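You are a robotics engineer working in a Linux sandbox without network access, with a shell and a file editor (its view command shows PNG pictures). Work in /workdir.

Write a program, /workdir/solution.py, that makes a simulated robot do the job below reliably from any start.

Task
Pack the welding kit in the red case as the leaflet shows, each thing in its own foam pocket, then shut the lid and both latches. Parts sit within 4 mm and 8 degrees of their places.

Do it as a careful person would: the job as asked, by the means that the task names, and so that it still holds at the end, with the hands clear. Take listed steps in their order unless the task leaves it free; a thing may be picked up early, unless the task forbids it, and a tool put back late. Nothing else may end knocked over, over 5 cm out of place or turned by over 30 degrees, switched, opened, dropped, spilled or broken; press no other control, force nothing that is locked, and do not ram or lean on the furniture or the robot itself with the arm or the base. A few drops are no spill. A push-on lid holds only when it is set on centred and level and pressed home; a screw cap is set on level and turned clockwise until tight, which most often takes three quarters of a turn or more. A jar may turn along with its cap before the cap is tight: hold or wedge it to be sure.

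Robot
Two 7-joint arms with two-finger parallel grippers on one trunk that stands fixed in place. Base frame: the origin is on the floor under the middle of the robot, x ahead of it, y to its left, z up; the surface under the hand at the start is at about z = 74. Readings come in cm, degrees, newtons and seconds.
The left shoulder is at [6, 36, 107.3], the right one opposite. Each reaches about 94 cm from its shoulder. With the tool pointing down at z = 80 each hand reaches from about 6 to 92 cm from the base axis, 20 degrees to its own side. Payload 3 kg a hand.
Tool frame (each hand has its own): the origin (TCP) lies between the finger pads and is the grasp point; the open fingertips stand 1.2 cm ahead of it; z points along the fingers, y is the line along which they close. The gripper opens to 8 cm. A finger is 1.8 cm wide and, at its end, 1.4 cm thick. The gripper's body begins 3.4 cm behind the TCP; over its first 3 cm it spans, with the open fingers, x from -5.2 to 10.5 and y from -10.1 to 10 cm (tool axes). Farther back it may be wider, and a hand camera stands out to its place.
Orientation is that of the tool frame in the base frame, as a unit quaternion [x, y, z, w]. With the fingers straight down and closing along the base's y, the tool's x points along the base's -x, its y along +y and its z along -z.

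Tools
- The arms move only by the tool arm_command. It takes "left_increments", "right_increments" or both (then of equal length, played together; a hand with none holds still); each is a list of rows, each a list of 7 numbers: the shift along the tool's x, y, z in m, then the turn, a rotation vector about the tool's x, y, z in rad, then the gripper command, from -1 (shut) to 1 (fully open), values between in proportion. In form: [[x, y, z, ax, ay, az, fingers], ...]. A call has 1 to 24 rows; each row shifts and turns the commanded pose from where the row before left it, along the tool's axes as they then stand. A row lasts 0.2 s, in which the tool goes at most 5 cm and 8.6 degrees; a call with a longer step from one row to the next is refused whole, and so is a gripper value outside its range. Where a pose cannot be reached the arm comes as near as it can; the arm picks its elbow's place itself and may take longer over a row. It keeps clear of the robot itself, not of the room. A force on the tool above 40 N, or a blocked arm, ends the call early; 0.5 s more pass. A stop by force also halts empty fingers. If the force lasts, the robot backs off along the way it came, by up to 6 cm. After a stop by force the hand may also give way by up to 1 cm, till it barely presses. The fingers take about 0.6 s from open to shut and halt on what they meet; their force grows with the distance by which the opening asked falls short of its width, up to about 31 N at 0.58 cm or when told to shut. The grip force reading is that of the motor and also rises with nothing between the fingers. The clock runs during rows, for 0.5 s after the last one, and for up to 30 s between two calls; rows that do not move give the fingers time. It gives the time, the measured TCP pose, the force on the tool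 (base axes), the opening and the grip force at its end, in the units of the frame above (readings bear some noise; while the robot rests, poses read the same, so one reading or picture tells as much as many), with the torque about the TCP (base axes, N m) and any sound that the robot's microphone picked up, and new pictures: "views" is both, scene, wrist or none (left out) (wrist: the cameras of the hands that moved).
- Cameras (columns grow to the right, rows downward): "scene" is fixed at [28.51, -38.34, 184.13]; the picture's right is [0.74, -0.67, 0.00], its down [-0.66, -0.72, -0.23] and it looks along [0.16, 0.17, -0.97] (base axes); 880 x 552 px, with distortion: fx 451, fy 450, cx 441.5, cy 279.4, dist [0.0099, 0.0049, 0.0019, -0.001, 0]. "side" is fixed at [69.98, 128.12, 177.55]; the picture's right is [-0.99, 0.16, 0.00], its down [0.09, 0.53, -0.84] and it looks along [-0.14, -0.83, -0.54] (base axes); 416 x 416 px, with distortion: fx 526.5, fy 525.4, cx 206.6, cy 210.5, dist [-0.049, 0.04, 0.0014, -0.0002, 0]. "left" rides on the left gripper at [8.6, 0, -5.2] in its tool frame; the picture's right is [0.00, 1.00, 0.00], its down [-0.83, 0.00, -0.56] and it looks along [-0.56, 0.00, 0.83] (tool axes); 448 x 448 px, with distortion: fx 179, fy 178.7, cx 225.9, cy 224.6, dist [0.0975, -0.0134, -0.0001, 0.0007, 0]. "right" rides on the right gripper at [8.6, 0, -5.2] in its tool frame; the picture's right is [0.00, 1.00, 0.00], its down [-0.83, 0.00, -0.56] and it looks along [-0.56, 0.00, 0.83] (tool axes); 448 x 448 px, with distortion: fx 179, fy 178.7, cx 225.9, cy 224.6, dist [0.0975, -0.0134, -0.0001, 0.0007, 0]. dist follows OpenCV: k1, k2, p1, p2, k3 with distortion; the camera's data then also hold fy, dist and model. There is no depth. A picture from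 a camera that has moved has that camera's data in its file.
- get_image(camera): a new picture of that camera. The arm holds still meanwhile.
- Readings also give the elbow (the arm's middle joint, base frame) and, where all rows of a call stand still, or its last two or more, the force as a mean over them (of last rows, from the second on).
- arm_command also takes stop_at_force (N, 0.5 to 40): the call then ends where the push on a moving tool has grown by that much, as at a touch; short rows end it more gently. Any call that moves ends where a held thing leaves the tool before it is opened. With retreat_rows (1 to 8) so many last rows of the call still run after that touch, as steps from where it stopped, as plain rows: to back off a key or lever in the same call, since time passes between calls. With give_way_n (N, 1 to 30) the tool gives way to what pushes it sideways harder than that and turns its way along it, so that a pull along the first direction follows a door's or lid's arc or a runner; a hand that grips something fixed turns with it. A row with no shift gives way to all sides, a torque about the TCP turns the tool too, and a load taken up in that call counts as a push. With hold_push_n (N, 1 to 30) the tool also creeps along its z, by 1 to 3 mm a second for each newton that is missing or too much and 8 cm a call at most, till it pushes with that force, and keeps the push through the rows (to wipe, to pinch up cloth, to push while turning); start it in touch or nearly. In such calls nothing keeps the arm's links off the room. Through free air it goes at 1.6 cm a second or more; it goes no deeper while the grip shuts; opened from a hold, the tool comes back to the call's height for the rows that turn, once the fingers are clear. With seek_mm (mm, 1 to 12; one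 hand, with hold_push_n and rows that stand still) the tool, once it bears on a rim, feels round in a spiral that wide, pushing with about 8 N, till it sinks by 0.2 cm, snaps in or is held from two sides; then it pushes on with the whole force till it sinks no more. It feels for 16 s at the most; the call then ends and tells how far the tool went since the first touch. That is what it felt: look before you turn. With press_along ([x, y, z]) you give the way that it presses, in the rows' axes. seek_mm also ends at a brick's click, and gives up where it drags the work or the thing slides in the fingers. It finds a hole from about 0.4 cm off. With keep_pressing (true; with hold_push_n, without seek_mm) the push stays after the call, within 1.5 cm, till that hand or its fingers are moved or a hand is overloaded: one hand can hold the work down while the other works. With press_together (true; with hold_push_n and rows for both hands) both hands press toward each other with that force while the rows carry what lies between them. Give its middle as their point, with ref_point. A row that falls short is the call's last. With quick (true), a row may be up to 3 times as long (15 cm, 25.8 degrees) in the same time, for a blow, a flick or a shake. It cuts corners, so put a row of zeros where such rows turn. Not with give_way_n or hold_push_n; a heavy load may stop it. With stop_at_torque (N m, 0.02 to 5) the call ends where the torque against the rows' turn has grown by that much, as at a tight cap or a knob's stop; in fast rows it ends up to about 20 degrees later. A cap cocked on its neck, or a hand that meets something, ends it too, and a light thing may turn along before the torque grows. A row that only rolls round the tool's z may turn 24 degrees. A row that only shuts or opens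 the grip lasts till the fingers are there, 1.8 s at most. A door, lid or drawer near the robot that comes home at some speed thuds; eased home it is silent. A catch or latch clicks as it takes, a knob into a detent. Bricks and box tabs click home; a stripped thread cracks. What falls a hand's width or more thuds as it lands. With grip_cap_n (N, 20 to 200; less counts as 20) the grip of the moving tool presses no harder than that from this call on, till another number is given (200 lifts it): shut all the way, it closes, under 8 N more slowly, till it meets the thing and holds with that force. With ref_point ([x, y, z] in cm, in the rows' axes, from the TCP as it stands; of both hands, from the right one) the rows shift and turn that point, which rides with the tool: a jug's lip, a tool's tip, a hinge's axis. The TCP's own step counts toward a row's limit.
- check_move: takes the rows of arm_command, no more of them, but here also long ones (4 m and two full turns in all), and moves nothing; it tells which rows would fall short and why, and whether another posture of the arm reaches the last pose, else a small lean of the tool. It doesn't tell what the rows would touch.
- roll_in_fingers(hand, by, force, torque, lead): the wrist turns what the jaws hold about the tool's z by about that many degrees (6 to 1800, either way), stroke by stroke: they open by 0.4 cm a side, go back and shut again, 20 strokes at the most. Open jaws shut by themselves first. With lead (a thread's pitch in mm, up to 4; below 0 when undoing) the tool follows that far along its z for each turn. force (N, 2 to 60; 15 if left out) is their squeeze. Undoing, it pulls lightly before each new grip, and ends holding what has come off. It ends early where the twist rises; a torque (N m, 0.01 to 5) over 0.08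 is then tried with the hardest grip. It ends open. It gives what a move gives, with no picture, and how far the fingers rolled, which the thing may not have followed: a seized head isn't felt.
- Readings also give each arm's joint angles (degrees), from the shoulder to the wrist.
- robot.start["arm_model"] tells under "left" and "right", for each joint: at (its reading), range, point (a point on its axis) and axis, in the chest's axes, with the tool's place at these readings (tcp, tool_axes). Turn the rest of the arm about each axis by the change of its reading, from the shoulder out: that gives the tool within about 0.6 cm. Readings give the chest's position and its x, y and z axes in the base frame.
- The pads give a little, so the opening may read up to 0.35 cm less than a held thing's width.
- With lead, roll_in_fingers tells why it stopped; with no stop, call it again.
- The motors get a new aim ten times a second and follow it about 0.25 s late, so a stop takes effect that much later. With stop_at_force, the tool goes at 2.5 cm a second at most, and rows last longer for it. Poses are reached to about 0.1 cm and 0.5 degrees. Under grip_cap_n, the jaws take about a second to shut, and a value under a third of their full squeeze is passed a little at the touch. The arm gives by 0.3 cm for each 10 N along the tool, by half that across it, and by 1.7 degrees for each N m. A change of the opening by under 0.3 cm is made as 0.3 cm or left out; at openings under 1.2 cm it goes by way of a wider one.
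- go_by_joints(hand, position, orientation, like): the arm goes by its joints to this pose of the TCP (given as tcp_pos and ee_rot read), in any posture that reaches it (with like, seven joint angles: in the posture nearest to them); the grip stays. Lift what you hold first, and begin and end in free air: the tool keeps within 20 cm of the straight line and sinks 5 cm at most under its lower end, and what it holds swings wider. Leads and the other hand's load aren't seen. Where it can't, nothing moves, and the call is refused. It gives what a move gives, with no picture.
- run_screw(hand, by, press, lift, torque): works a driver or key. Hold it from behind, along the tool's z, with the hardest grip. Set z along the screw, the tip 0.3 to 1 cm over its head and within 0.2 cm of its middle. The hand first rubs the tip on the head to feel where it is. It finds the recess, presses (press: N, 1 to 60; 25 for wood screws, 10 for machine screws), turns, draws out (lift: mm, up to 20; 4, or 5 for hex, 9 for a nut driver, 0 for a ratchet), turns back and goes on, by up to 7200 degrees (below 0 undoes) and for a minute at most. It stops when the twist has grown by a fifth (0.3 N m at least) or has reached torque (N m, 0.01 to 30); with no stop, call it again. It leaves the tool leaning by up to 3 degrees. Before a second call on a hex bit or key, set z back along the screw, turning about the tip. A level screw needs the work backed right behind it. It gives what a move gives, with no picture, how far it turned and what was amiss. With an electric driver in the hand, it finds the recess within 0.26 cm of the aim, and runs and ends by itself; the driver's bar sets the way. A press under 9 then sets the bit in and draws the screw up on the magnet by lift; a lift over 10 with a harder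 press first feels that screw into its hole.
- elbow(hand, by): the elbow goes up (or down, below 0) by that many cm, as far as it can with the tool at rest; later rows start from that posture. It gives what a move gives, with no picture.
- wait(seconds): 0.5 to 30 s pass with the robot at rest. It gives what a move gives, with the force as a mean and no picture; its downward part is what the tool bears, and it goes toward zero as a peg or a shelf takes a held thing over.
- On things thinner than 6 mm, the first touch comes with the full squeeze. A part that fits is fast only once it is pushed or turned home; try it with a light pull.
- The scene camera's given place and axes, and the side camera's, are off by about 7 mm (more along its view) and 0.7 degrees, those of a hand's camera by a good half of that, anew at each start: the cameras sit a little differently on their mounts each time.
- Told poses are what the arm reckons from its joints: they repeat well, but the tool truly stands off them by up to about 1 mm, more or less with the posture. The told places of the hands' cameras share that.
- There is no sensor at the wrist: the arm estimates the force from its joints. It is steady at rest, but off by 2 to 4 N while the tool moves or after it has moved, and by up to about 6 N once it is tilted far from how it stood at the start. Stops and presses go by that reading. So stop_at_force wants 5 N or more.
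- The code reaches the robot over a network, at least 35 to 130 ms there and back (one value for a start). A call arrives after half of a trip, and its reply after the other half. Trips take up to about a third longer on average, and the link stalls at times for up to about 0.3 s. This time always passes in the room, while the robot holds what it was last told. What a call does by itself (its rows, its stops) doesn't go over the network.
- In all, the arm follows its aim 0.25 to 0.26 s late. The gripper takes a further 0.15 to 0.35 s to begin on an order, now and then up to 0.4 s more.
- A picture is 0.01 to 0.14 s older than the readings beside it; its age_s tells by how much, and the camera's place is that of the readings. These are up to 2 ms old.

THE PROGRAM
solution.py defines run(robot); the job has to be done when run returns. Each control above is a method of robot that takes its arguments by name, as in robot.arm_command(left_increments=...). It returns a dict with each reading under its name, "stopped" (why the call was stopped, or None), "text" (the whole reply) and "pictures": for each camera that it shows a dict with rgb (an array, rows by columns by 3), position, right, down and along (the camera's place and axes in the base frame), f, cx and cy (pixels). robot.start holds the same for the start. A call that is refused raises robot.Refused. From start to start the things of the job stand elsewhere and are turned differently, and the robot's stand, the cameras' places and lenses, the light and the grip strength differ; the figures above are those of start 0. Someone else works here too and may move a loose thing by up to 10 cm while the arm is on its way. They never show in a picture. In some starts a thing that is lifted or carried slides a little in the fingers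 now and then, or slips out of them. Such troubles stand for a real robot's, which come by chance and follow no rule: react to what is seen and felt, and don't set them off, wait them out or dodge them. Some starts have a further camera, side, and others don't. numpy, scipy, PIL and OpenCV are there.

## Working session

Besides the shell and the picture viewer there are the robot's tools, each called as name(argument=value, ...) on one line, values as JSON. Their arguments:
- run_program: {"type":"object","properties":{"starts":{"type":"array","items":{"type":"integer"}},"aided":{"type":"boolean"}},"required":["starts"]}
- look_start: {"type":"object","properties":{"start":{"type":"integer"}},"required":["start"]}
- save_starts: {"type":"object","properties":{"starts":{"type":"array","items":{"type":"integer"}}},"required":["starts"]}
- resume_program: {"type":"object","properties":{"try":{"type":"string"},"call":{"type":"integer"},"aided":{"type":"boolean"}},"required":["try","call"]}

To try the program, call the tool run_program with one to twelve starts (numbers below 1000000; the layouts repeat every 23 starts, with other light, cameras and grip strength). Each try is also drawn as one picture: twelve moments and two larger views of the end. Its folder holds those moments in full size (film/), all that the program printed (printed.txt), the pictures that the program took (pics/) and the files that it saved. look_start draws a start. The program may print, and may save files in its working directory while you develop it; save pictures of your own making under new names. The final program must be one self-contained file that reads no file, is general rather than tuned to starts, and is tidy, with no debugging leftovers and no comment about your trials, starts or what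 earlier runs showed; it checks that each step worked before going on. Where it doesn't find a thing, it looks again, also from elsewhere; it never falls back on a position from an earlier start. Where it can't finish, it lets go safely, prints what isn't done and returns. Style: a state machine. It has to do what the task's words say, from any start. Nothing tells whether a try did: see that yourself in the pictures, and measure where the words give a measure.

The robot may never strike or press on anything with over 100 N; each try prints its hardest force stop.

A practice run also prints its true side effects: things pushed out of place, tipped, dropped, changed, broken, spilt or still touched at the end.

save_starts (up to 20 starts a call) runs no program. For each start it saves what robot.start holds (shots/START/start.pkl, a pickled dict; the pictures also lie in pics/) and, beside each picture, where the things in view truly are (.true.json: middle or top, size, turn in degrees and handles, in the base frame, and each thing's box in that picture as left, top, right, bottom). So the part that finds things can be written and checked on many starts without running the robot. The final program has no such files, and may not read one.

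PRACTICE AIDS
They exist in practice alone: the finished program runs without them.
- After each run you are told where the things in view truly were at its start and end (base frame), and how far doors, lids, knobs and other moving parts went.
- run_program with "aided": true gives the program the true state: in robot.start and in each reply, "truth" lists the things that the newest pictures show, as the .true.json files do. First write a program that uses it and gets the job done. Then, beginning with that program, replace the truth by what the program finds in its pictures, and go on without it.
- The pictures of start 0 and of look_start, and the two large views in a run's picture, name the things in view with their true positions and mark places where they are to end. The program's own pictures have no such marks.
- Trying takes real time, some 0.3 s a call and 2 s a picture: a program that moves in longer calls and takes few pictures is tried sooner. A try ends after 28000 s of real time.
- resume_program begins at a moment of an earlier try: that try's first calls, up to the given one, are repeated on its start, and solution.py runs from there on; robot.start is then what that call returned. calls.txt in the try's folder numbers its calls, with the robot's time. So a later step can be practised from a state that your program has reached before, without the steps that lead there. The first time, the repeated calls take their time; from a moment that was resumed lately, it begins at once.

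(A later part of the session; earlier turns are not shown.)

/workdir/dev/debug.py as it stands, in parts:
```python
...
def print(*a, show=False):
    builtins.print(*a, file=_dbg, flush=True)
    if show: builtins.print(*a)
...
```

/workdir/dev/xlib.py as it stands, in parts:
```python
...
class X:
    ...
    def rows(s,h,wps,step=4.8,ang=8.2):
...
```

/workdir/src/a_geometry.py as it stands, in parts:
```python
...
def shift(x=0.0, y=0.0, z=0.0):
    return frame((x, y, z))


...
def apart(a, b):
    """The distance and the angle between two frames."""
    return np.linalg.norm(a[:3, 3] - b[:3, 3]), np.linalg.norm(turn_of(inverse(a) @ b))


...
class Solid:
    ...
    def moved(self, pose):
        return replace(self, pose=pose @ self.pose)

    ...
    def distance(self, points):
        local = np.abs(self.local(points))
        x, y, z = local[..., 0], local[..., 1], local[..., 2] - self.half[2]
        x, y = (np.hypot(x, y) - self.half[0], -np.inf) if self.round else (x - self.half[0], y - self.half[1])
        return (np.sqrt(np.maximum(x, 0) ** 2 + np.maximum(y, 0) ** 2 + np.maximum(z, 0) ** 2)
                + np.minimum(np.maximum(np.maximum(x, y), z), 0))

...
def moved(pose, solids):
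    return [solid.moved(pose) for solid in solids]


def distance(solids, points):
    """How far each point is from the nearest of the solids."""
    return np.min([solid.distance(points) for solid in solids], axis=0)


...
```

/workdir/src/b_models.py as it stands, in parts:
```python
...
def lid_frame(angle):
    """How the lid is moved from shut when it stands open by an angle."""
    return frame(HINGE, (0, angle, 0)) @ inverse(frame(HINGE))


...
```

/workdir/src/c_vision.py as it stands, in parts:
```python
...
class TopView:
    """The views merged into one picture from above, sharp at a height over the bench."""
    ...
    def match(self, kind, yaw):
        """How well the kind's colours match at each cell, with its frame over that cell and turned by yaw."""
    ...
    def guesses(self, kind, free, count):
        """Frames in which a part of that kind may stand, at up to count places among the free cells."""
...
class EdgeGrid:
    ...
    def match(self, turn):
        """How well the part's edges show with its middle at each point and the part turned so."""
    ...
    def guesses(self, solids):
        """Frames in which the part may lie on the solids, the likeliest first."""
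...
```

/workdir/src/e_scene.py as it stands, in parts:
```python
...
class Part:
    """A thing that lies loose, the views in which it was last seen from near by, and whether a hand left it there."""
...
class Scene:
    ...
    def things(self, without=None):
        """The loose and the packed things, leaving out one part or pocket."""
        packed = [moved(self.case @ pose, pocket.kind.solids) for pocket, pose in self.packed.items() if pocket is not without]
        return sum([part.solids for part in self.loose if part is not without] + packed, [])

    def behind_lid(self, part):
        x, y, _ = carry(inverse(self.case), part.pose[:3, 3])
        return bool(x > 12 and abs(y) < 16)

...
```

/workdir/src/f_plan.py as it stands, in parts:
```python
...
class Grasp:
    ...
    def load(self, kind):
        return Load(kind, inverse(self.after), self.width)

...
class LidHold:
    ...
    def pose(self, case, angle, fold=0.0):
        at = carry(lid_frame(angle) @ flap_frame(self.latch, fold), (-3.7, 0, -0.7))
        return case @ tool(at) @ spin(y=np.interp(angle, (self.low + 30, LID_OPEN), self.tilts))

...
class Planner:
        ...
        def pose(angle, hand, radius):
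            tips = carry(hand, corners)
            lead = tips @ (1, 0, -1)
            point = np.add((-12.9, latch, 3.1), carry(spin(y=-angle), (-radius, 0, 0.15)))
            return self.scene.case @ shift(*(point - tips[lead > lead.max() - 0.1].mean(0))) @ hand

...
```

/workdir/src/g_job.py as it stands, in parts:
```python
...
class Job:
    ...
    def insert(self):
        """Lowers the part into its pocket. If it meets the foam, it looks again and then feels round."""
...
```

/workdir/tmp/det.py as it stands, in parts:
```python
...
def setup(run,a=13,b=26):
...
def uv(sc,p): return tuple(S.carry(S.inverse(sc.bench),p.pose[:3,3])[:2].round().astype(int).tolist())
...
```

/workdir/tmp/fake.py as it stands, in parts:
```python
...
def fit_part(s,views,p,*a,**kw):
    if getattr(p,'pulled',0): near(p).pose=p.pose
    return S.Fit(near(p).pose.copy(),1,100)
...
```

View /workdir/tmp/o.png

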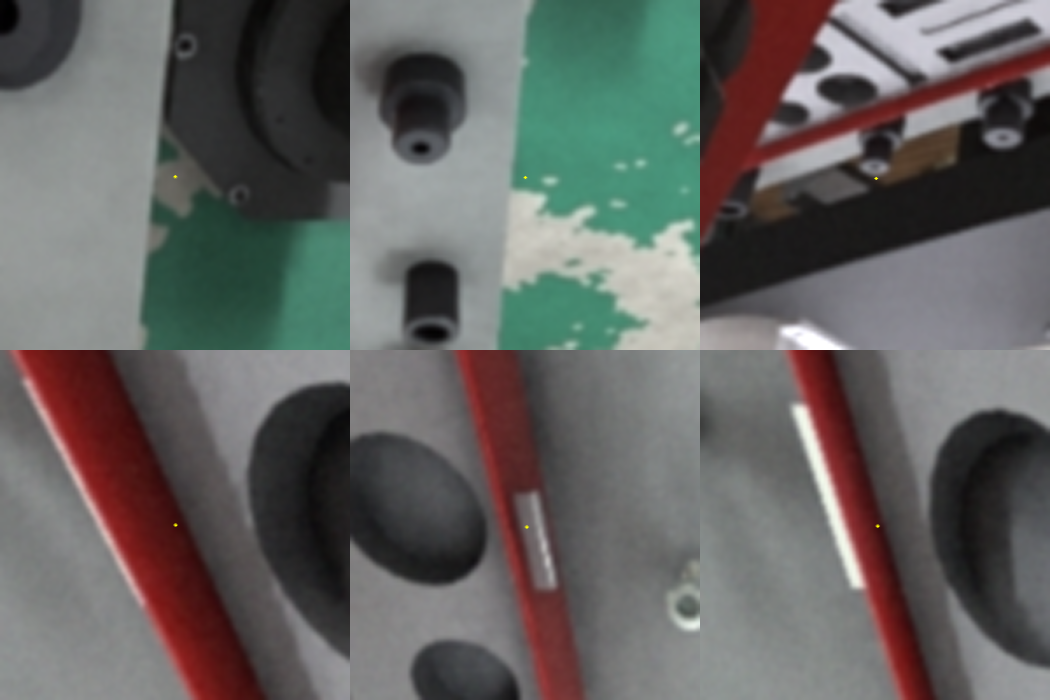

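```bash
cd /workdir/tmp; time python det.py 026; sed -n '/^class TopView/,/^class EdgeGrid/p' ../src/c_vision.py
```

```text
026:24 31s key[(19,-33)] MISS bol(-11,34) 0.57/189; FALSE bol(-22,12)
026:25 31s key[(21,-17)] 
026:27 35s key[(16,-26)] YAW tapmea -91; weak tapmea 0.47
026:29 33s key[(30,-15)] MISS bol(-7,43) 0.67/198; weak tapmea 0.53; FALSE bol(-12,11)
026:31 34s key[(20,-32)] 
026:32 35s key[(21,-17)] 
026:34 34s key[(19,-14)] 
026:39 34s key[(18,-30)] weak mar 0.49
026:40 29s key[(24,-28)] weak bol 0.46
026:41 34s key[(22,-22)] weak bol 0.53; weak bol 0.51; weak stafoo 0.51
026:44 30s key[] weak medcup 0.51
026:45 33s key[(23,-30)] weak larcup 0.55
class TopView:
    """The views merged into one picture from above, sharp at a height over the bench."""

    CELL = 0.2

    def __init__(self, views, bench, height, solids):
        xs, ys = np.arange(-21.2, 46, self.CELL), np.arange(-45, 58, self.CELL)
        points = plane_points(bench, xs, ys, height - FOAM_HEIGHT)
        total, weights = np.zeros(points.shape), np.full(points.shape[:2], 1e-12)
        for view in views:
            far = np.linalg.norm(view.eye - points, axis=-1)
            steep = (view.eye[2] - points[..., 2]) / far
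            seen = (steep > 0.45) & (far < 42)
            seen[seen] = view.sees(points[seen], solids)
            weight = seen * steep ** 10 / far ** 2
            total += weight[..., None] * view.sample(view.project(points))
            weights += weight
        self.points, self.seen, self.yaw = points, weights > 1e-9, heading(bench)
        closest = ndimage.distance_transform_edt(~self.seen, return_distances=False, return_indices=True)
        shades = np.log(np.maximum(total / weights[..., None], 0) + 0.1)[tuple(closest)].astype(np.float32)
        self.light = shades.mean(-1)
        self.tint = (shades - self.light[..., None]) @ np.exp(np.radians([0, 120, 240]) * 1j)

    def showing(self, colour):
        """How strongly each cell shows a colour."""
        if colour in HUES:
            hue, spread_of_hue = HUES[colour]
            off = np.angle(self.tint * np.exp(-1j * np.radians(hue)), deg=True)
            return np.minimum(np.abs(self.tint), 0.7) * np.exp(-(off / spread_of_hue) ** 2)
        return self.light * (-1 if colour in ("dark", "hole") else 1) - 0.5 * np.abs(self.tint)

    def match(self, kind, yaw):
        """How well the kind's colours match at each cell, with its frame over that cell and turned by yaw."""
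        cells = int((kind.radius + 3) / self.CELL)
        points = plane_points(np.eye(4), *[np.arange(-cells, cells + 1) * self.CELL] * 2, 0)
        tops = np.array([solid.moved(spin(z=yaw)).met(np.array([0, 0, 1e3]), points) for solid in kind.solids])
        colours = np.where(np.isfinite(tops.min(0)), np.array([s.colour for s in kind.solids])[tops.argmin(0)], "")
        scores = []
        for colour in kind.colours:
            inside = (colours == colour) | (colours == "hole") & (colour == "dark")
            if inside.any():
                around = ndimage.binary_dilation(inside, iterations=2 if kind.radius < 1.5 else 4) & ~inside
                scores.append(cv2.filter2D(self.showing(colour).astype(np.float32), -1,
                                           (inside / inside.sum() - around / around.sum()).astype(np.float32)))
        return np.prod(np.maximum(scores, 0), axis=0) ** (1 / len(scores))

    def guesses(self, kind, free, count):
        """Frames in which a part of that kind may stand, at up to count places among the free cells."""
        yaws = np.arange(0, kind.repeat or 1, 10)
        scores = np.array([self.match(kind, yaw) for yaw in yaws])
        best = scores.max(0) * (self.seen & free)
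        rows, columns = np.nonzero((best == ndimage.maximum_filter(best, 13)) & (best > 0.02))
        for k in np.argsort(-best[rows, columns])[:count]:
            by_yaw = scores[:, rows[k], columns[k]]
            peaks = (by_yaw >= np.maximum(np.roll(by_yaw, 1), np.roll(by_yaw, -1))) & (by_yaw > 0.85 * by_yaw.max())
            for yaw in yaws[peaks][np.argsort(-by_yaw[peaks])[:4]]:
                yield frame((*self.points[rows[k], columns[k], :2], BENCH_HEIGHT), (0, 0, self.yaw + yaw))


class EdgeGrid:
real	3m35.398s
user	6m52.357s
sys	0m2.387s
```

```bash
cd /workdir/tmp; cat > t71.py <<'E'
import sys; sys.path.insert(0,'/workdir/tmp')
from det import *
from scipy import ndimage
def one(run):
    sc,vs,truth=setup(run)
    solids=S.moved(sc.bench,S.FURNITURE)+S.moved(sc.case,S.TRAY+S.moved(S.lid_frame(105),S.LID))
    top=S.TopView(vs,sc.bench,3.3,solids)
    sc.loose=[p for p in truth if p.kind is not S.BOLT]
    low=top.points[top.seen]*(1,1,0)+(0,0,75.5); free=top.seen.copy(); free[top.seen]=S.distance(S.moved(sc.case,[S.FOAM]+S.TRAY)+sc.things(),low)>1.2
    B=[p for p in truth if p.kind is S.BOLT and not sc.behind_lid(p)]
    return run,top.light,top.tint,free,top.points,[p.pose[:3,3] for p in B],top.match(S.BOLT,0)
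if __name__=='__main__':
    from multiprocessing import Pool
    runs=[os.path.basename(r) for pat in ('024','025','026','015') for r in sorted(glob.glob(f'/workdir/runs/{pat}*'))]
    with Pool(2) as P: R=P.map(one,runs)
    pickle.dump(R,open('t71.pkl','wb'))
E
time python t71.py; cat > t72.py <<'E'
import pickle,numpy as np,cv2
from scipy import ndimage
R=pickle.load(open('t71.pkl','rb'))
y,x=np.mgrid[-10:11,-10:11]*.2; r=np.hypot(x,y)
def ring(a,b): m=((r>=a)&(r<b)).astype(np.float32); return m/m.sum()
def f(im,k): return cv2.filter2D(im.astype(np.float32),-1,k)
def ranks(score,free,pts,B):
    best=score*free; rows,cols=np.nonzero((best==ndimage.maximum_filter(best,13))&(best>.02)); o=np.argsort(-best[rows,cols]); P=pts[rows[o],cols[o],:2]
    out=[]
    for b in B:
        k=np.nonzero(np.linalg.norm(P-b[:2],axis=1)<1.2)[0]; out.append(int(k[0]) if len(k) else 99)
    return out
def v1(l,t,m): return m
def v2(l,t,m): return np.maximum(f(l,ring(.33,.65)-ring(0,.3)),0)
def v3(l,t,m): return np.sqrt(np.maximum(f(l,ring(.33,.65)-ring(0,.3)),0)*np.abs(f(l,ring(.33,.65)-ring(.8,1.2))))
def v4(l,t,m):
    # ring brighter than the middle in every direction
    a=np.arctan2(y,x); s=[]
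    for k in range(6):
        mk=((r>=.3)&(r<.65)&(np.cos(a-k*np.pi/3)>.8)).astype(np.float32); s.append(f(l,mk/mk.sum()-ring(0,.25)))
    return np.maximum(np.min(s,0),0)
def v5(l,t,m): return np.sqrt(v4(l,t,m)*(m+.03))
def v6(l,t,m): return v4(l,t,m)+m
for v in (v1,v2,v3,v4,v5,v6):
    A=[(run,ranks(v(l,t,m),free,pts,B)) for run,l,t,free,pts,B,m in R]
    a=np.concatenate([x for _,x in A]); print(v.__name__,len(a),[(a<k).sum() for k in (3,6,12,20,40)],[(r[:3]+r[9:],x) for r,x in A if max(x,default=0)>=10])
E
python t72.py
```

```text
v1 126 [np.int64(95), np.int64(116), np.int64(121), np.int64(121), np.int64(122)] [('02414', [4, 0, 99]), ('02420', [2, 0, 99]), ('0247', [3, 99, 0]), ('0259', [1, 0, 10]), ('02629', [0, 21, 2]), ('015106', [1, 0, 99])]
v2 126 [np.int64(1), np.int64(4), np.int64(16), np.int64(47), np.int64(86)] [('02410', [11, 12, 18]), ('02413', [42, 23, 11]), ('02414', [37, 18, 99]), ('02415', [10, 107, 106]), ('02419', [10, 19, 25]), ('02420', [10, 4, 99]), ('0243', [99, 89, 50]), ('0247', [19, 99, 27]), ('0251', [16, 43, 30]), ('02511', [20, 32, 99]), ('02516', [24, 20, 7]), ('02517', [12, 10, 36]), ('02518', [59, 99, 49]), ('0252', [44, 18, 68]), ('02521', [16, 11, 21]), ('0254', [3, 22, 37]), ('0256', [47, 99, 14]), ('0259', [23, 17, 129]), ('02624', [13, 59, 9]), ('02625', [34, 19, 99]), ('02627', [14, 99, 52]), ('02629', [23, 99, 34]), ('02631', [20, 23, 15]), ('02632', [22, 16, 107]), ('02634', [41, 28, 99]), ('02639', [17, 23, 16]), ('02640', [10, 47, 23]), ('02641', [24, 17, 70]), ('02644', [29, 27, 23]), ('02645', [43, 18, 12]), ('015100', [23, 22, 16]), ('015101', [18, 20, 42]), ('015102', [15, 12, 24]), ('015103', [51, 22, 1]), ('015104', [17, 20, 5]), ('015105', [27, 99, 24]), ('015106', [14, 6, 99]), ('015107', [16, 70, 43]), ('015108', [44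, 20, 10]), ('015109', [13, 16, 43]), ('015110', [70, 20, 99]), ('015111', [13, 20, 28])]
v3 126 [np.int64(6), np.int64(19), np.int64(38), np.int64(67), np.int64(101)] [('02410', [10, 18, 20]), ('02413', [13, 8, 5]), ('02414', [53, 10, 99]), ('02415', [36, 44, 77]), ('02419', [25, 16, 35]), ('02420', [7, 1, 99]), ('0243', [57, 46, 45]), ('0247', [55, 99, 5]), ('0251', [4, 13, 11]), ('02511', [11, 13, 4]), ('02516', [53, 15, 5]), ('02517', [10, 3, 22]), ('02518', [23, 28, 19]), ('0252', [40, 15, 34]), ('02521', [27, 7, 41]), ('0254', [0, 4, 31]), ('0256', [39, 80, 62]), ('0259', [19, 8, 79]), ('02624', [4, 29, 1]), ('02625', [33, 22, 20]), ('02627', [14, 17, 38]), ('02629', [25, 114, 74]), ('02631', [18, 49, 39]), ('02632', [18, 5, 41]), ('02639', [30, 14, 13]), ('02640', [20, 18, 21]), ('02641', [13, 10, 24]), ('02644', [31, 16, 47]), ('02645', [3, 16, 24]), ('015100', [28, 29, 24]), ('015101', [11, 9, 18]), ('015102', [16, 13, 28]), ('015103', [16, 3, 1]), ('015104', [6, 11, 2]), ('015105', [15, 31, 19]), ('015106', [19, 2, 99]), ('015107', [51, 42, 32]), ('015108', [56, 15, 8]), ('015109', [16, 9, 29]), ('015110', [27, 23, 35]), ('015111', [18, 11, 9])]
v4 126 [np.int64(4), np.int64(16), np.int64(66), np.int64(94), np.int64(115)] [('02413', [18, 15, 8]), ('02414', [14, 12, 47]), ('02415', [3, 35, 38]), ('02419', [7, 10, 20]), ('02420', [1, 0, 99]), ('0243', [66, 38, 40]), ('0247', [18, 118, 22]), ('0251', [3, 13, 7]), ('02511', [10, 19, 18]), ('02517', [10, 5, 34]), ('02518', [18, 8, 32]), ('0252', [21, 10, 29]), ('0254', [7, 6, 11]), ('0256', [26, 99, 5]), ('0259', [9, 7, 99]), ('02624', [7, 14, 3]), ('02625', [14, 8, 38]), ('02627', [6, 17, 36]), ('02629', [9, 99, 10]), ('02631', [9, 14, 8]), ('02632', [13, 12, 57]), ('02634', [22, 13, 8]), ('02639', [7, 12, 6]), ('02640',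 [9, 20, 15]), ('02641', [10, 4, 26]), ('02644', [9, 10, 16]), ('02645', [16, 7, 5]), ('015100', [10, 13, 7]), ('015101', [7, 6, 15]), ('015103', [23, 8, 7]), ('015104', [12, 11, 1]), ('015105', [16, 39, 14]), ('015106', [8, 3, 92]), ('015107', [9, 26, 19]), ('015108', [22, 13, 3]), ('015109', [9, 6, 27]), ('015110', [36, 8, 99]), ('015111', [8, 9, 16])]
v5 126 [np.int64(46), np.int64(95), np.int64(113), np.int64(118), np.int64(120)] [('02414', [7, 0, 52]), ('02419', [1, 2, 19]), ('02420', [1, 0, 99]), ('0243', [20, 13, 14]), ('0247', [4, 67, 5]), ('0252', [8, 1, 10]), ('0256', [5, 99, 2]), ('0259', [3, 2, 29]), ('02629', [3, 58, 4]), ('02632', [3, 1, 14]), ('015106', [2, 0, 99]), ('015107', [2, 11, 8]), ('015110', [5, 3, 16])]
v6 126 [np.int64(32), np.int64(75), np.int64(103), np.int64(114), np.int64(120)] [('02414', [11, 2, 53]), ('02415', [3, 11, 15]), ('02419', [1, 3, 22]), ('02420', [1, 0, 99]), ('0243', [25, 18, 20]), ('0247', [6, 99, 9]), ('02517', [4, 0, 17]), ('0252', [12, 3, 16]), ('0256', [8, 47, 2]), ('0259', [5, 2, 33]), ('02625', [5, 3, 13]), ('02627', [2, 5, 14]), ('02629', [3, 57, 4]), ('02632', [5, 3, 24]), ('02634', [10, 3, 2]), ('02640', [2, 11, 6]), ('02641', [5, 1, 10]), ('015105', [9, 16, 5]), ('015106', [3, 1, 99]), ('015107', [2, 13, 11]), ('015108', [13, 5, 1]), ('015109', [3, 2, 13]), ('015110', [11, 3, 24])]
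real	1m17.501s
user	2m11.012s
sys	0m8.416s
```

```bash
cd /workdir/tmp; cat > t73.py <<'E'
import sys; sys.path.insert(0,'/workdir/tmp')
from det import *
def one(run):
    sc,vs,truth=setup(run)
    solids=S.moved(sc.bench,S.FURNITURE)+S.moved(sc.case,S.TRAY+S.moved(S.lid_frame(105),S.LID))
    top=S.TopView(vs,sc.bench,3.3,solids)
    sc.loose=[p for p in truth if p.kind is not S.BOLT]+[S.Part(S.BLOCK,sc.bench@S.shift(-10.5,38.5,-2.18))]
    low=top.points[top.seen]*(1,1,0)+(0,0,75.5); free=top.seen.copy(); free[top.seen]=S.distance(S.moved(sc.case,[S.FOAM])+sc.things(),low)>.8
    B=[p for p in truth if p.kind is S.BOLT]; out=[]
    for pose in top.guesses(S.BOLT,free,24):
        f=sc.fit_part(vs,S.Part(S.BOLT,pose),(4,3,2,1.5),search=1.8); s=f.agreement*f.count/(f.count+20)
        ok=min([S.apart(f.pose,p.pose)[0] for p in B],default=9)<.6
        near=min([S.apart(pose,p.pose)[0] for p in B],default=9)<1.2
        if s>.33 or ok or near: out.append(f"{'T' if ok else 'N' if near else 'F'}{s:.2f}"+('' if ok else str(uv(sc,S.Part(S.BOLT,f.pose)))))
    return run+' '+' '.join(out).replace(', ',',')
if __name__=='__main__':
    from multiprocessing import Pool
    runs=[os.path.basename(r) for pat in ('024','025','026') for r in sorted(glob.glob(f'/workdir/runs/{pat}*'))]
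    with Pool(2) as P:
        for l in P.imap(one,runs): print(l.replace('_start',':'))
E
time python t73.py
```

```text
024:10 T0.66 T0.56 T0.48 F0.42(-13,3) F0.48(-12,11) F0.48(-12,11) F0.41(-22,28) F0.38(-12,-10)
024:13 T0.73 T0.57 T0.68 F0.39(14,50) T0.68 F0.39(2,48) F0.43(26,-17) T0.68 F0.37(22,-29)
024:14 T0.61 T0.57 F0.38(-22,27) F0.45(11,-19) F0.38(14,50) T0.46 F0.39(-12,10) F0.39(15,-18) F0.38(-11,11)
024:15 T0.59 T0.55 F0.46(14,50) T0.60 F0.42(-11,-32) F0.46(-11,11) F0.49(-22,13)
024:19 T0.54 T0.72 T0.41 F0.37(-21,28) F0.34(-22,12) F0.45(14,50) F0.38(12,-18) F0.34(-22,7) F0.43(-22,12) F0.35(-11,10)
024:20 T0.51 N0.00(-16,22)
024:3 T0.44 T0.50 T0.62 F0.36(-12,-12) F0.43(-22,12) F0.35(-19,4) T0.51 F0.37(-11,10) F0.36(11,-19) F0.42(-22,14)
024:7 T0.53 T0.67 T0.38 F0.42(14,50) F0.35(7,-39)
025:1 T0.62 T0.56 T0.53 F0.48(-22,-4) T0.62 F0.50(-22,13) F0.35(-23,-18) F0.43(-12,11) F0.39(-12,-5) F0.36(-12,4)
025:11 T0.68 T0.63 T0.66 F0.48(-22,12) F0.33(13,50) F0.43(-22,-4) F0.35(-12,-10) F0.33(-1,-40)
025:16 T0.61 T0.58 T0.55 F0.46(14,50) F0.35(-22,-13) F0.41(-22,12)
025:17 T0.61 T0.67 T0.76 T0.61 F0.36(-22,13) F0.38(-13,4) F0.40(-13,-6) F0.39(-22,-6) F0.36(-12,10) F0.36(0,-25) F0.40(-22,20)
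025:18 T0.60 T0.61 T0.50 F0.37(14,50) F0.37(-12,-11) F0.33(28,26) F0.37(-11,10) T0.61
025:2 T0.59 T0.61 T0.52 F0.39(-21,12) F0.35(-22,-3) F0.43(-5,-35) F0.34(-11,11) F0.43(-21,13) F0.41(14,50) F0.35(-13,-38) F0.34(-12,-5) F0.37(-23,-6)
025:21 T0.63 T0.63 T0.61 F0.33(14,50) F0.47(-12,10) F0.39(-12,-12) F0.34(0,-40) F0.39(15,-18) F0.41(-12,-10)
025:4 T0.59 T0.74 T0.78 F0.43(14,50) F0.46(-22,12) F0.34(-23,-5) F0.46(-12,11)
025:6 T0.67 T0.67 F0.42(14,50) T0.61 F0.41(-12,11) F0.41(-22,12) F0.34(27,25)
025:9 T0.74 T0.69 F0.47(-23,-35) F0.38(-22,-19) T0.62 F0.38(-13,4) F0.43(14,50) F0.33(11,-19) T0.68 F0.34(2,48)
026:24 T0.61 T0.71 T0.51 F0.52(-22,12) T0.44 F0.52(-22,12) F0.36(-12,-12) F0.38(-11,10)
026:25 T0.66 T0.64 T0.58 F0.53(-22,12) F0.33(-13,4) F0.41(14,50) F0.38(-22,-4) F0.39(-11,10) F0.40(-6,-35) F0.36(-13,-5)
026:27 T0.57 T0.72 T0.81 F0.37(14,50) F0.42(-12,11) F0.37(-13,-6) F0.40(-22,12) F0.34(-12,4) F0.41(-22,12) F0.40(-22,-4)
026:29 T0.62 T0.69 F0.36(14,50) F0.33(-12,-10) F0.41(-12,11) F0.35(-23,-5) F0.37(-22,9)
026:31 T0.65 T0.63 T0.70 F0.43(-22,28) F0.47(-22,12) F0.35(14,50) F0.35(-22,-4) F0.34(-12,-10) F0.48(-12,11) F0.47(-22,12) F0.35(-22,13)
026:32 T0.72 T0.65 F0.57(15,-19) F0.34(32,-36) F0.37(14,50) T0.59 T0.72 F0.38(-21,-19) F0.34(21,-18) F0.37(1,49) F0.43(-12,-11) F0.38(-11,10) T0.59 F0.33(-22,13) T0.65 F0.45(28,-38)
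026:34 T0.58 T0.76 T0.61 F0.45(-22,12) F0.33(14,50) F0.40(-12,11) F0.45(-23,9) T0.76 F0.35(-22,-4) F0.37(-1,-40) F0.42(-12,11)
026:39 T0.66 T0.57 T0.60 F0.35(-23,28) F0.48(-22,11) F0.38(13,19)
026:40 T0.66 T0.75 T0.47 T0.46 F0.40(-22,13) F0.40(-22,-4) F0.35(25,-29) F0.39(-12,-11)
026:41 T0.55 T0.52 T0.50 F0.45(14,50) F0.39(-11,10)
026:44 T0.60 T0.58 T0.61 F0.43(-23,-5) F0.36(-13,-5) F0.34(-4,-34) F0.40(-12,11) F0.36(47,-26) F0.39(-12,11) F0.43(-22,13)
026:45 T0.65 T0.73 T0.61 F0.36(-22,-4) F0.37(-15,0) F0.47(-22,12) F0.36(-22,-4) F0.47(-22,12)
real	1m51.005s
user	3m30.008s
sys	0m6.289s
```

```bash
cd /workdir; sed -n '1,/^class TopView/p' src/c_vision.py; sed -n '/^def spot_case/,$p' src/c_vision.py | head -50
```

```text
# ---------------------------------------------------------------------------- pictures

def camera_frame(picture):
    axes = np.array([picture["right"], picture["down"], picture["along"]], float).T
    return frame(picture["position"], Rotation.from_matrix(axes).as_rotvec(degrees=True))


def step_of(change, contrast):
    """How much of a change of colour is of the expected kind."""
    return (change * contrast[..., :3]).sum(-1) + np.abs(change.mean(-1)) * contrast[..., 3]


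class View:
    """A hand camera's picture, balanced so that the grey of the bench is about 1."""

    def __init__(self, picture, arm):
        self.arm, self.tool = arm, arm.pose
        self.cover = moved(arm.pose, PALM + fingers(arm.width))
        self.focal = np.array([picture["f"], picture.get("fy", picture["f"])], float)
        self.centre = np.array([picture["cx"], picture["cy"]], float)
        self.lens = picture.get("dist", [0] * 5)
        image = np.asarray(picture["rgb"], np.float32)
        pixels = image[:image.shape[0] * 3 // 5:4, ::4].reshape(-1, 3)
        plain = pixels[(np.ptp(pixels, axis=1) < 0.3 * pixels.max(1)) & (pixels.max(1) > 50)]
        self.image = cv2.GaussianBlur(image / np.median(plain if len(plain) > 50 else pixels + 1, 0), (0, 0), 0.6)

    @property
    def pose(self):
        return self.tool @ self.arm.camera @ self.arm.mount

    @property
    def eye(self):
        return self.pose[:3, 3]

    def project(self, points, pose=None):
        pose = self.pose if pose is None else pose
        local = (points - pose[:3, 3]) @ pose[:3, :3]
        x, y = np.moveaxis(np.clip(local[..., :2] / np.maximum(local[..., 2:], 1e-3), -1.6, 1.6), -1, 0)
        k1, k2, p1, p2, k3 = self.lens
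        r = x * x + y * y
        gain = 1 + r * (k1 + r * (k2 + r * k3))
        bent = [x * gain + 2 * p1 * x * y + p2 * (r + 2 * x * x), y * gain + 2 * p2 * x * y + p1 * (r + 2 * y * y)]
        return np.stack(bent, -1) * self.focal + self.centre

    def sample(self, pixels):
        pixels = pixels.astype(np.float32)
        return cv2.remap(self.image, pixels[..., 0], pixels[..., 1], cv2.INTER_CUBIC, None, cv2.BORDER_REPLICATE)

    def sees(self, points, solids=(), grow=0.15):
        pixels = self.project(points)
        inside = ((pixels > 5) & (pixels < np.array(self.image.shape[1::-1]) - 6)).all(-1)
        inside &= (points - self.eye) @ self.pose[:3, 2] > 2
        inside[inside] = ~(hidden(self.cover, self.eye, points[inside], 0.3)
                           | hidden(solids, self.eye, points[inside], grow))
        return inside

    def light(self, points, solids):
        """How light it is where these points show; not a number if they are hidden."""
        points = points[self.sees(points, solids)]
        return np.median(self.sample(self.project(points[None]))) if len(points) else np.nan

    def across(self, points, along, out):
        """The way out across each edge in the picture."""
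        pixels = self.project(points)
        across = unit(self.project(points + 0.01 * along) - pixels)[:, ::-1] * (1, -1)
        return across * np.sign(((self.project(points + 0.01 * out) - pixels) * across).sum(1, keepdims=True) + 1e-12)

    def edges(self, points, along, out, contrast, reach):
        """Looks across each model edge, up to reach pixels, for the strongest step of its contrast.

        Gives where that lies, the way across the edge and how clear the step is, from 0 to 1.
        """
        pixels, across = self.project(points), self.across(points, along, out)
        tangent = across[:, ::-1] * (1, -1)
        offsets = np.arange(-round(reach * 4) - 4, round(reach * 4) + 5) / 4
        lines = pixels[:, None] + offsets[:, None] * across[:, None]
        colours = sum(self.sample(lines + side * tangent[:, None]) for side in (-1, 0, 1)) / 3
        steps = step_of(colours[:, 6:] - colours[:, :-6], contrast[:, None])
        best, rows = steps[:, 1:-1].argmax(1) + 1, np.arange(len(points))
        before, peak, after = (steps[rows, best + k] for k in (-1, 0, 1))
        clear = np.clip(peak / (colours.mean((1, 2)) + 0.15) / 0.04 - 0.4, 0, 1) * (peak >= np.maximum(before, after))
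        offset = offsets[best + 3] + (clear > 0) * (after - before) / (8 * np.abs(2 * peak - before - after) + 1e-9)
        return pixels + offset[:, None] * across, across, clear


def adjust(misses, weights, start, doubt, scale):
    """The values near zero, within their doubt, that make the misses (pixels) small; outliers count little."""
    values = start.copy()
    for _ in range(3):
        miss = misses(values)
        slopes = np.stack([(misses(values + step) - miss) / 1e-3 for step in np.eye(len(values)) * 1e-3], 1)
        weighted = slopes.T * weights / (1 + (miss / scale) ** 2) ** 2
        values -= np.linalg.solve(weighted @ slopes + np.diag(doubt ** -2), weighted @ miss + values / doubt ** 2)
    return values


@dataclass
class Fit:
    """A fitted frame, the share of the edges in view that agree with it, and how many were in view."""
    pose: np.ndarray
    agreement: float = 0.0
    count: int = 0

    def merit(self, bar=0.3):
        return (self.agreement - bar) * self.count


def fit(views, model, pose, doubt, reaches, solids=(), axes=np.eye(4), arm=None):
    """Fits a thing's frame to the edges of its model, and the mount of an arm's camera if one is given.

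    The doubt tells how far the thing may be shifted along the axes, and turned about them.
    """
    pivot = axes.copy()
    pivot[:3, 3] = pose[:3, 3]
    rest = inverse(pivot) @ pose
    doubt = np.r_[doubt, [0.3] * 3 + [0.5] * 3 if arm else []]
    values = np.r_[np.zeros(6), np.r_[arm.mount[:3, 3], turn_of(arm.mount)] if arm else []]

    def placed(v):
        return pivot @ frame(v[:3], v[3:6]) @ rest

    def misses(v):
        now, mount = placed(v), frame(v[6:9], v[9:]) if arm else None
        return np.concatenate([
            ((view.project(carry(now, points), view.tool @ arm.camera @ mount if arm else None) - found) * across).sum(1)
            for view, points, found, across, _ in matches])

    for reach in reaches:
        pose, matches = placed(values), []
        for view in views:
            edges = model(carry(inverse(pose), view.eye))
            points, along, out, contrast = (column[view.sees(carry(pose, edges[0]), solids)] for column in edges)
            if len(points):
                matches.append((view, points, *view.edges(
                    carry(pose, points), along @ pose[:3, :3].T, out @ pose[:3, :3].T, contrast, reach)))
        if not matches:
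            return Fit(pose)
        clear = np.concatenate([match[-1] for match in matches])
        values = adjust(misses, 2 * clear, values, doubt, max(0.6, reach / 2))
        if arm:
            arm.mount = frame(values[6:9], values[9:])
    play = 0.025 if len({view.arm for view in views}) == 1 else 0.06
    slack = np.concatenate([0.3 + play * view.focal[0] / np.linalg.norm(carry(pose, points) - view.eye, axis=1)
                            for view, points, *_ in matches])
    return Fit(placed(values), np.mean(clear * np.clip(2 - np.abs(misses(values)) / slack, 0, 1)), len(clear))


def slide(views, model, pose, reach, solids=()):
    """The frame shifted on the level, by up to reach, to where its model's edges show best; and how well."""
    shifts = plane_points(np.eye(4), *[np.linspace(-reach, reach, 15)] * 2, 0).reshape(-1, 1, 3)
    scores = [np.zeros((len(shifts), 10))]
    for view in views:
        edges = carry_edges(pose, model(carry(inverse(pose), view.eye)))
        points, along, out, contrast = (column[view.sees(edges[0], solids)][::2] for column in edges)
        if len(points):
            pixels, across = view.project(points + shifts), view.across(points, along, out)
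            inner, outer = view.sample(pixels - 1.3 * across), view.sample(pixels + 1.3 * across)
            scores.append(np.clip(step_of(outer - inner, contrast) / ((outer + inner).mean(-1) + 0.3) / 0.08, -0.5, 1))
    scores = np.hstack(scores).mean(1)
    return shift(*shifts[scores.argmax(), 0]) @ pose, scores.max()


def plane_points(pose, xs, ys, z):
    return carry(pose, np.stack([*np.meshgrid(xs, ys), np.full((len(ys), len(xs)), z)], -1))


def redness(colours):
    red, green, blue = np.moveaxis(colours, -1, 0)
    return np.clip(((red - np.maximum(green, blue)) / (red + 0.1) - 0.25) * 5, 0, 1) * (green < 1.4 * blue + 0.05)


def spot_case(view):
    """The case's frame, roughly, from its red rim."""
    cell = 0.3
    xs, ys = np.arange(0, 100, cell), np.arange(-80, 50, cell)
    points = plane_points(np.eye(4), xs, ys, BENCH_HEIGHT + FOAM_HEIGHT + RIM)
    red = (redness(view.sample(view.project(points))) * view.sees(points)).astype(np.float32)
    span = np.arange(-90, 91) * cell
    best = (-np.inf, None)
    for yaw in np.arange(-45, 46, 1.5):
        local = np.abs(plane_points(spin(z=-yaw), span, span, 0))
        inset = np.minimum(11.5 - local[..., 0], 19 - local[..., 1])
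        rim, within = np.abs(inset) < 0.3, (inset > 1.2) & (inset < 3)
        match = cv2.filter2D(red, -1, (rim / rim.sum() - within / within.sum()).astype(np.float32),
                             borderType=cv2.BORDER_CONSTANT)
        row, column = np.unravel_index(match.argmax(), match.shape)
        if match.max() > best[0]:
            best = match.max(), frame((xs[column], ys[row], BENCH_HEIGHT + FOAM_HEIGHT), (0, 0, yaw))
    return best[1]


class TopView:
def spot_case(view):
    """The case's frame, roughly, from its red rim."""
    cell = 0.3
    xs, ys = np.arange(0, 100, cell), np.arange(-80, 50, cell)
    points = plane_points(np.eye(4), xs, ys, BENCH_HEIGHT + FOAM_HEIGHT + RIM)
    red = (redness(view.sample(view.project(points))) * view.sees(points)).astype(np.float32)
    span = np.arange(-90, 91) * cell
    best = (-np.inf, None)
    for yaw in np.arange(-45, 46, 1.5):
        local = np.abs(plane_points(spin(z=-yaw), span, span, 0))
        inset = np.minimum(11.5 - local[..., 0], 19 - local[..., 1])
        rim, within = np.abs(inset) < 0.3, (inset > 1.2) & (inset < 3)
        match = cv2.filter2D(red, -1, (rim / rim.sum() - within / within.sum()).astype(np.float32),
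                             borderType=cv2.BORDER_CONSTANT)
        row, column = np.unravel_index(match.argmax(), match.shape)
        if match.max() > best[0]:
            best = match.max(), frame((xs[column], ys[row], BENCH_HEIGHT + FOAM_HEIGHT), (0, 0, yaw))
    return best[1]


class TopView:
    """The views merged into one picture from above, sharp at a height over the bench."""

    CELL = 0.2

    def __init__(self, views, bench, height, solids):
        xs, ys = np.arange(-21.2, 46, self.CELL), np.arange(-45, 58, self.CELL)
        points = plane_points(bench, xs, ys, height - FOAM_HEIGHT)
        total, weights = np.zeros(points.shape), np.full(points.shape[:2], 1e-12)
        for view in views:
            far = np.linalg.norm(view.eye - points, axis=-1)
            steep = (view.eye[2] - points[..., 2]) / far
            seen = (steep > 0.45) & (far < 42)
            seen[seen] = view.sees(points[seen], solids)
            weight = seen * steep ** 10 / far ** 2
            total += weight[..., None] * view.sample(view.project(points))
            weights += weight
        self.points, self.seen, self.yaw = points, weights > 1e-9, heading(bench)
        closest = ndimage.distance_transform_edt(~self.seen, return_distances=False, return_indices=True)
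        shades = np.log(np.maximum(total / weights[..., None], 0) + 0.1)[tuple(closest)].astype(np.float32)
        self.light = shades.mean(-1)
        self.tint = (shades - self.light[..., None]) @ np.exp(np.radians([0, 120, 240]) * 1j)

    def showing(self, colour):
        """How strongly each cell shows a colour."""
        if colour in HUES:
            hue, spread_of_hue = HUES[colour]
            off = np.angle(self.tint * np.exp(-1j * np.radians(hue)), deg=True)
            return np.minimum(np.abs(self.tint), 0.7) * np.exp(-(off / spread_of_hue) ** 2)
        return self.light * (-1 if colour in ("dark", "hole") else 1) - 0.5 * np.abs(self.tint)
```

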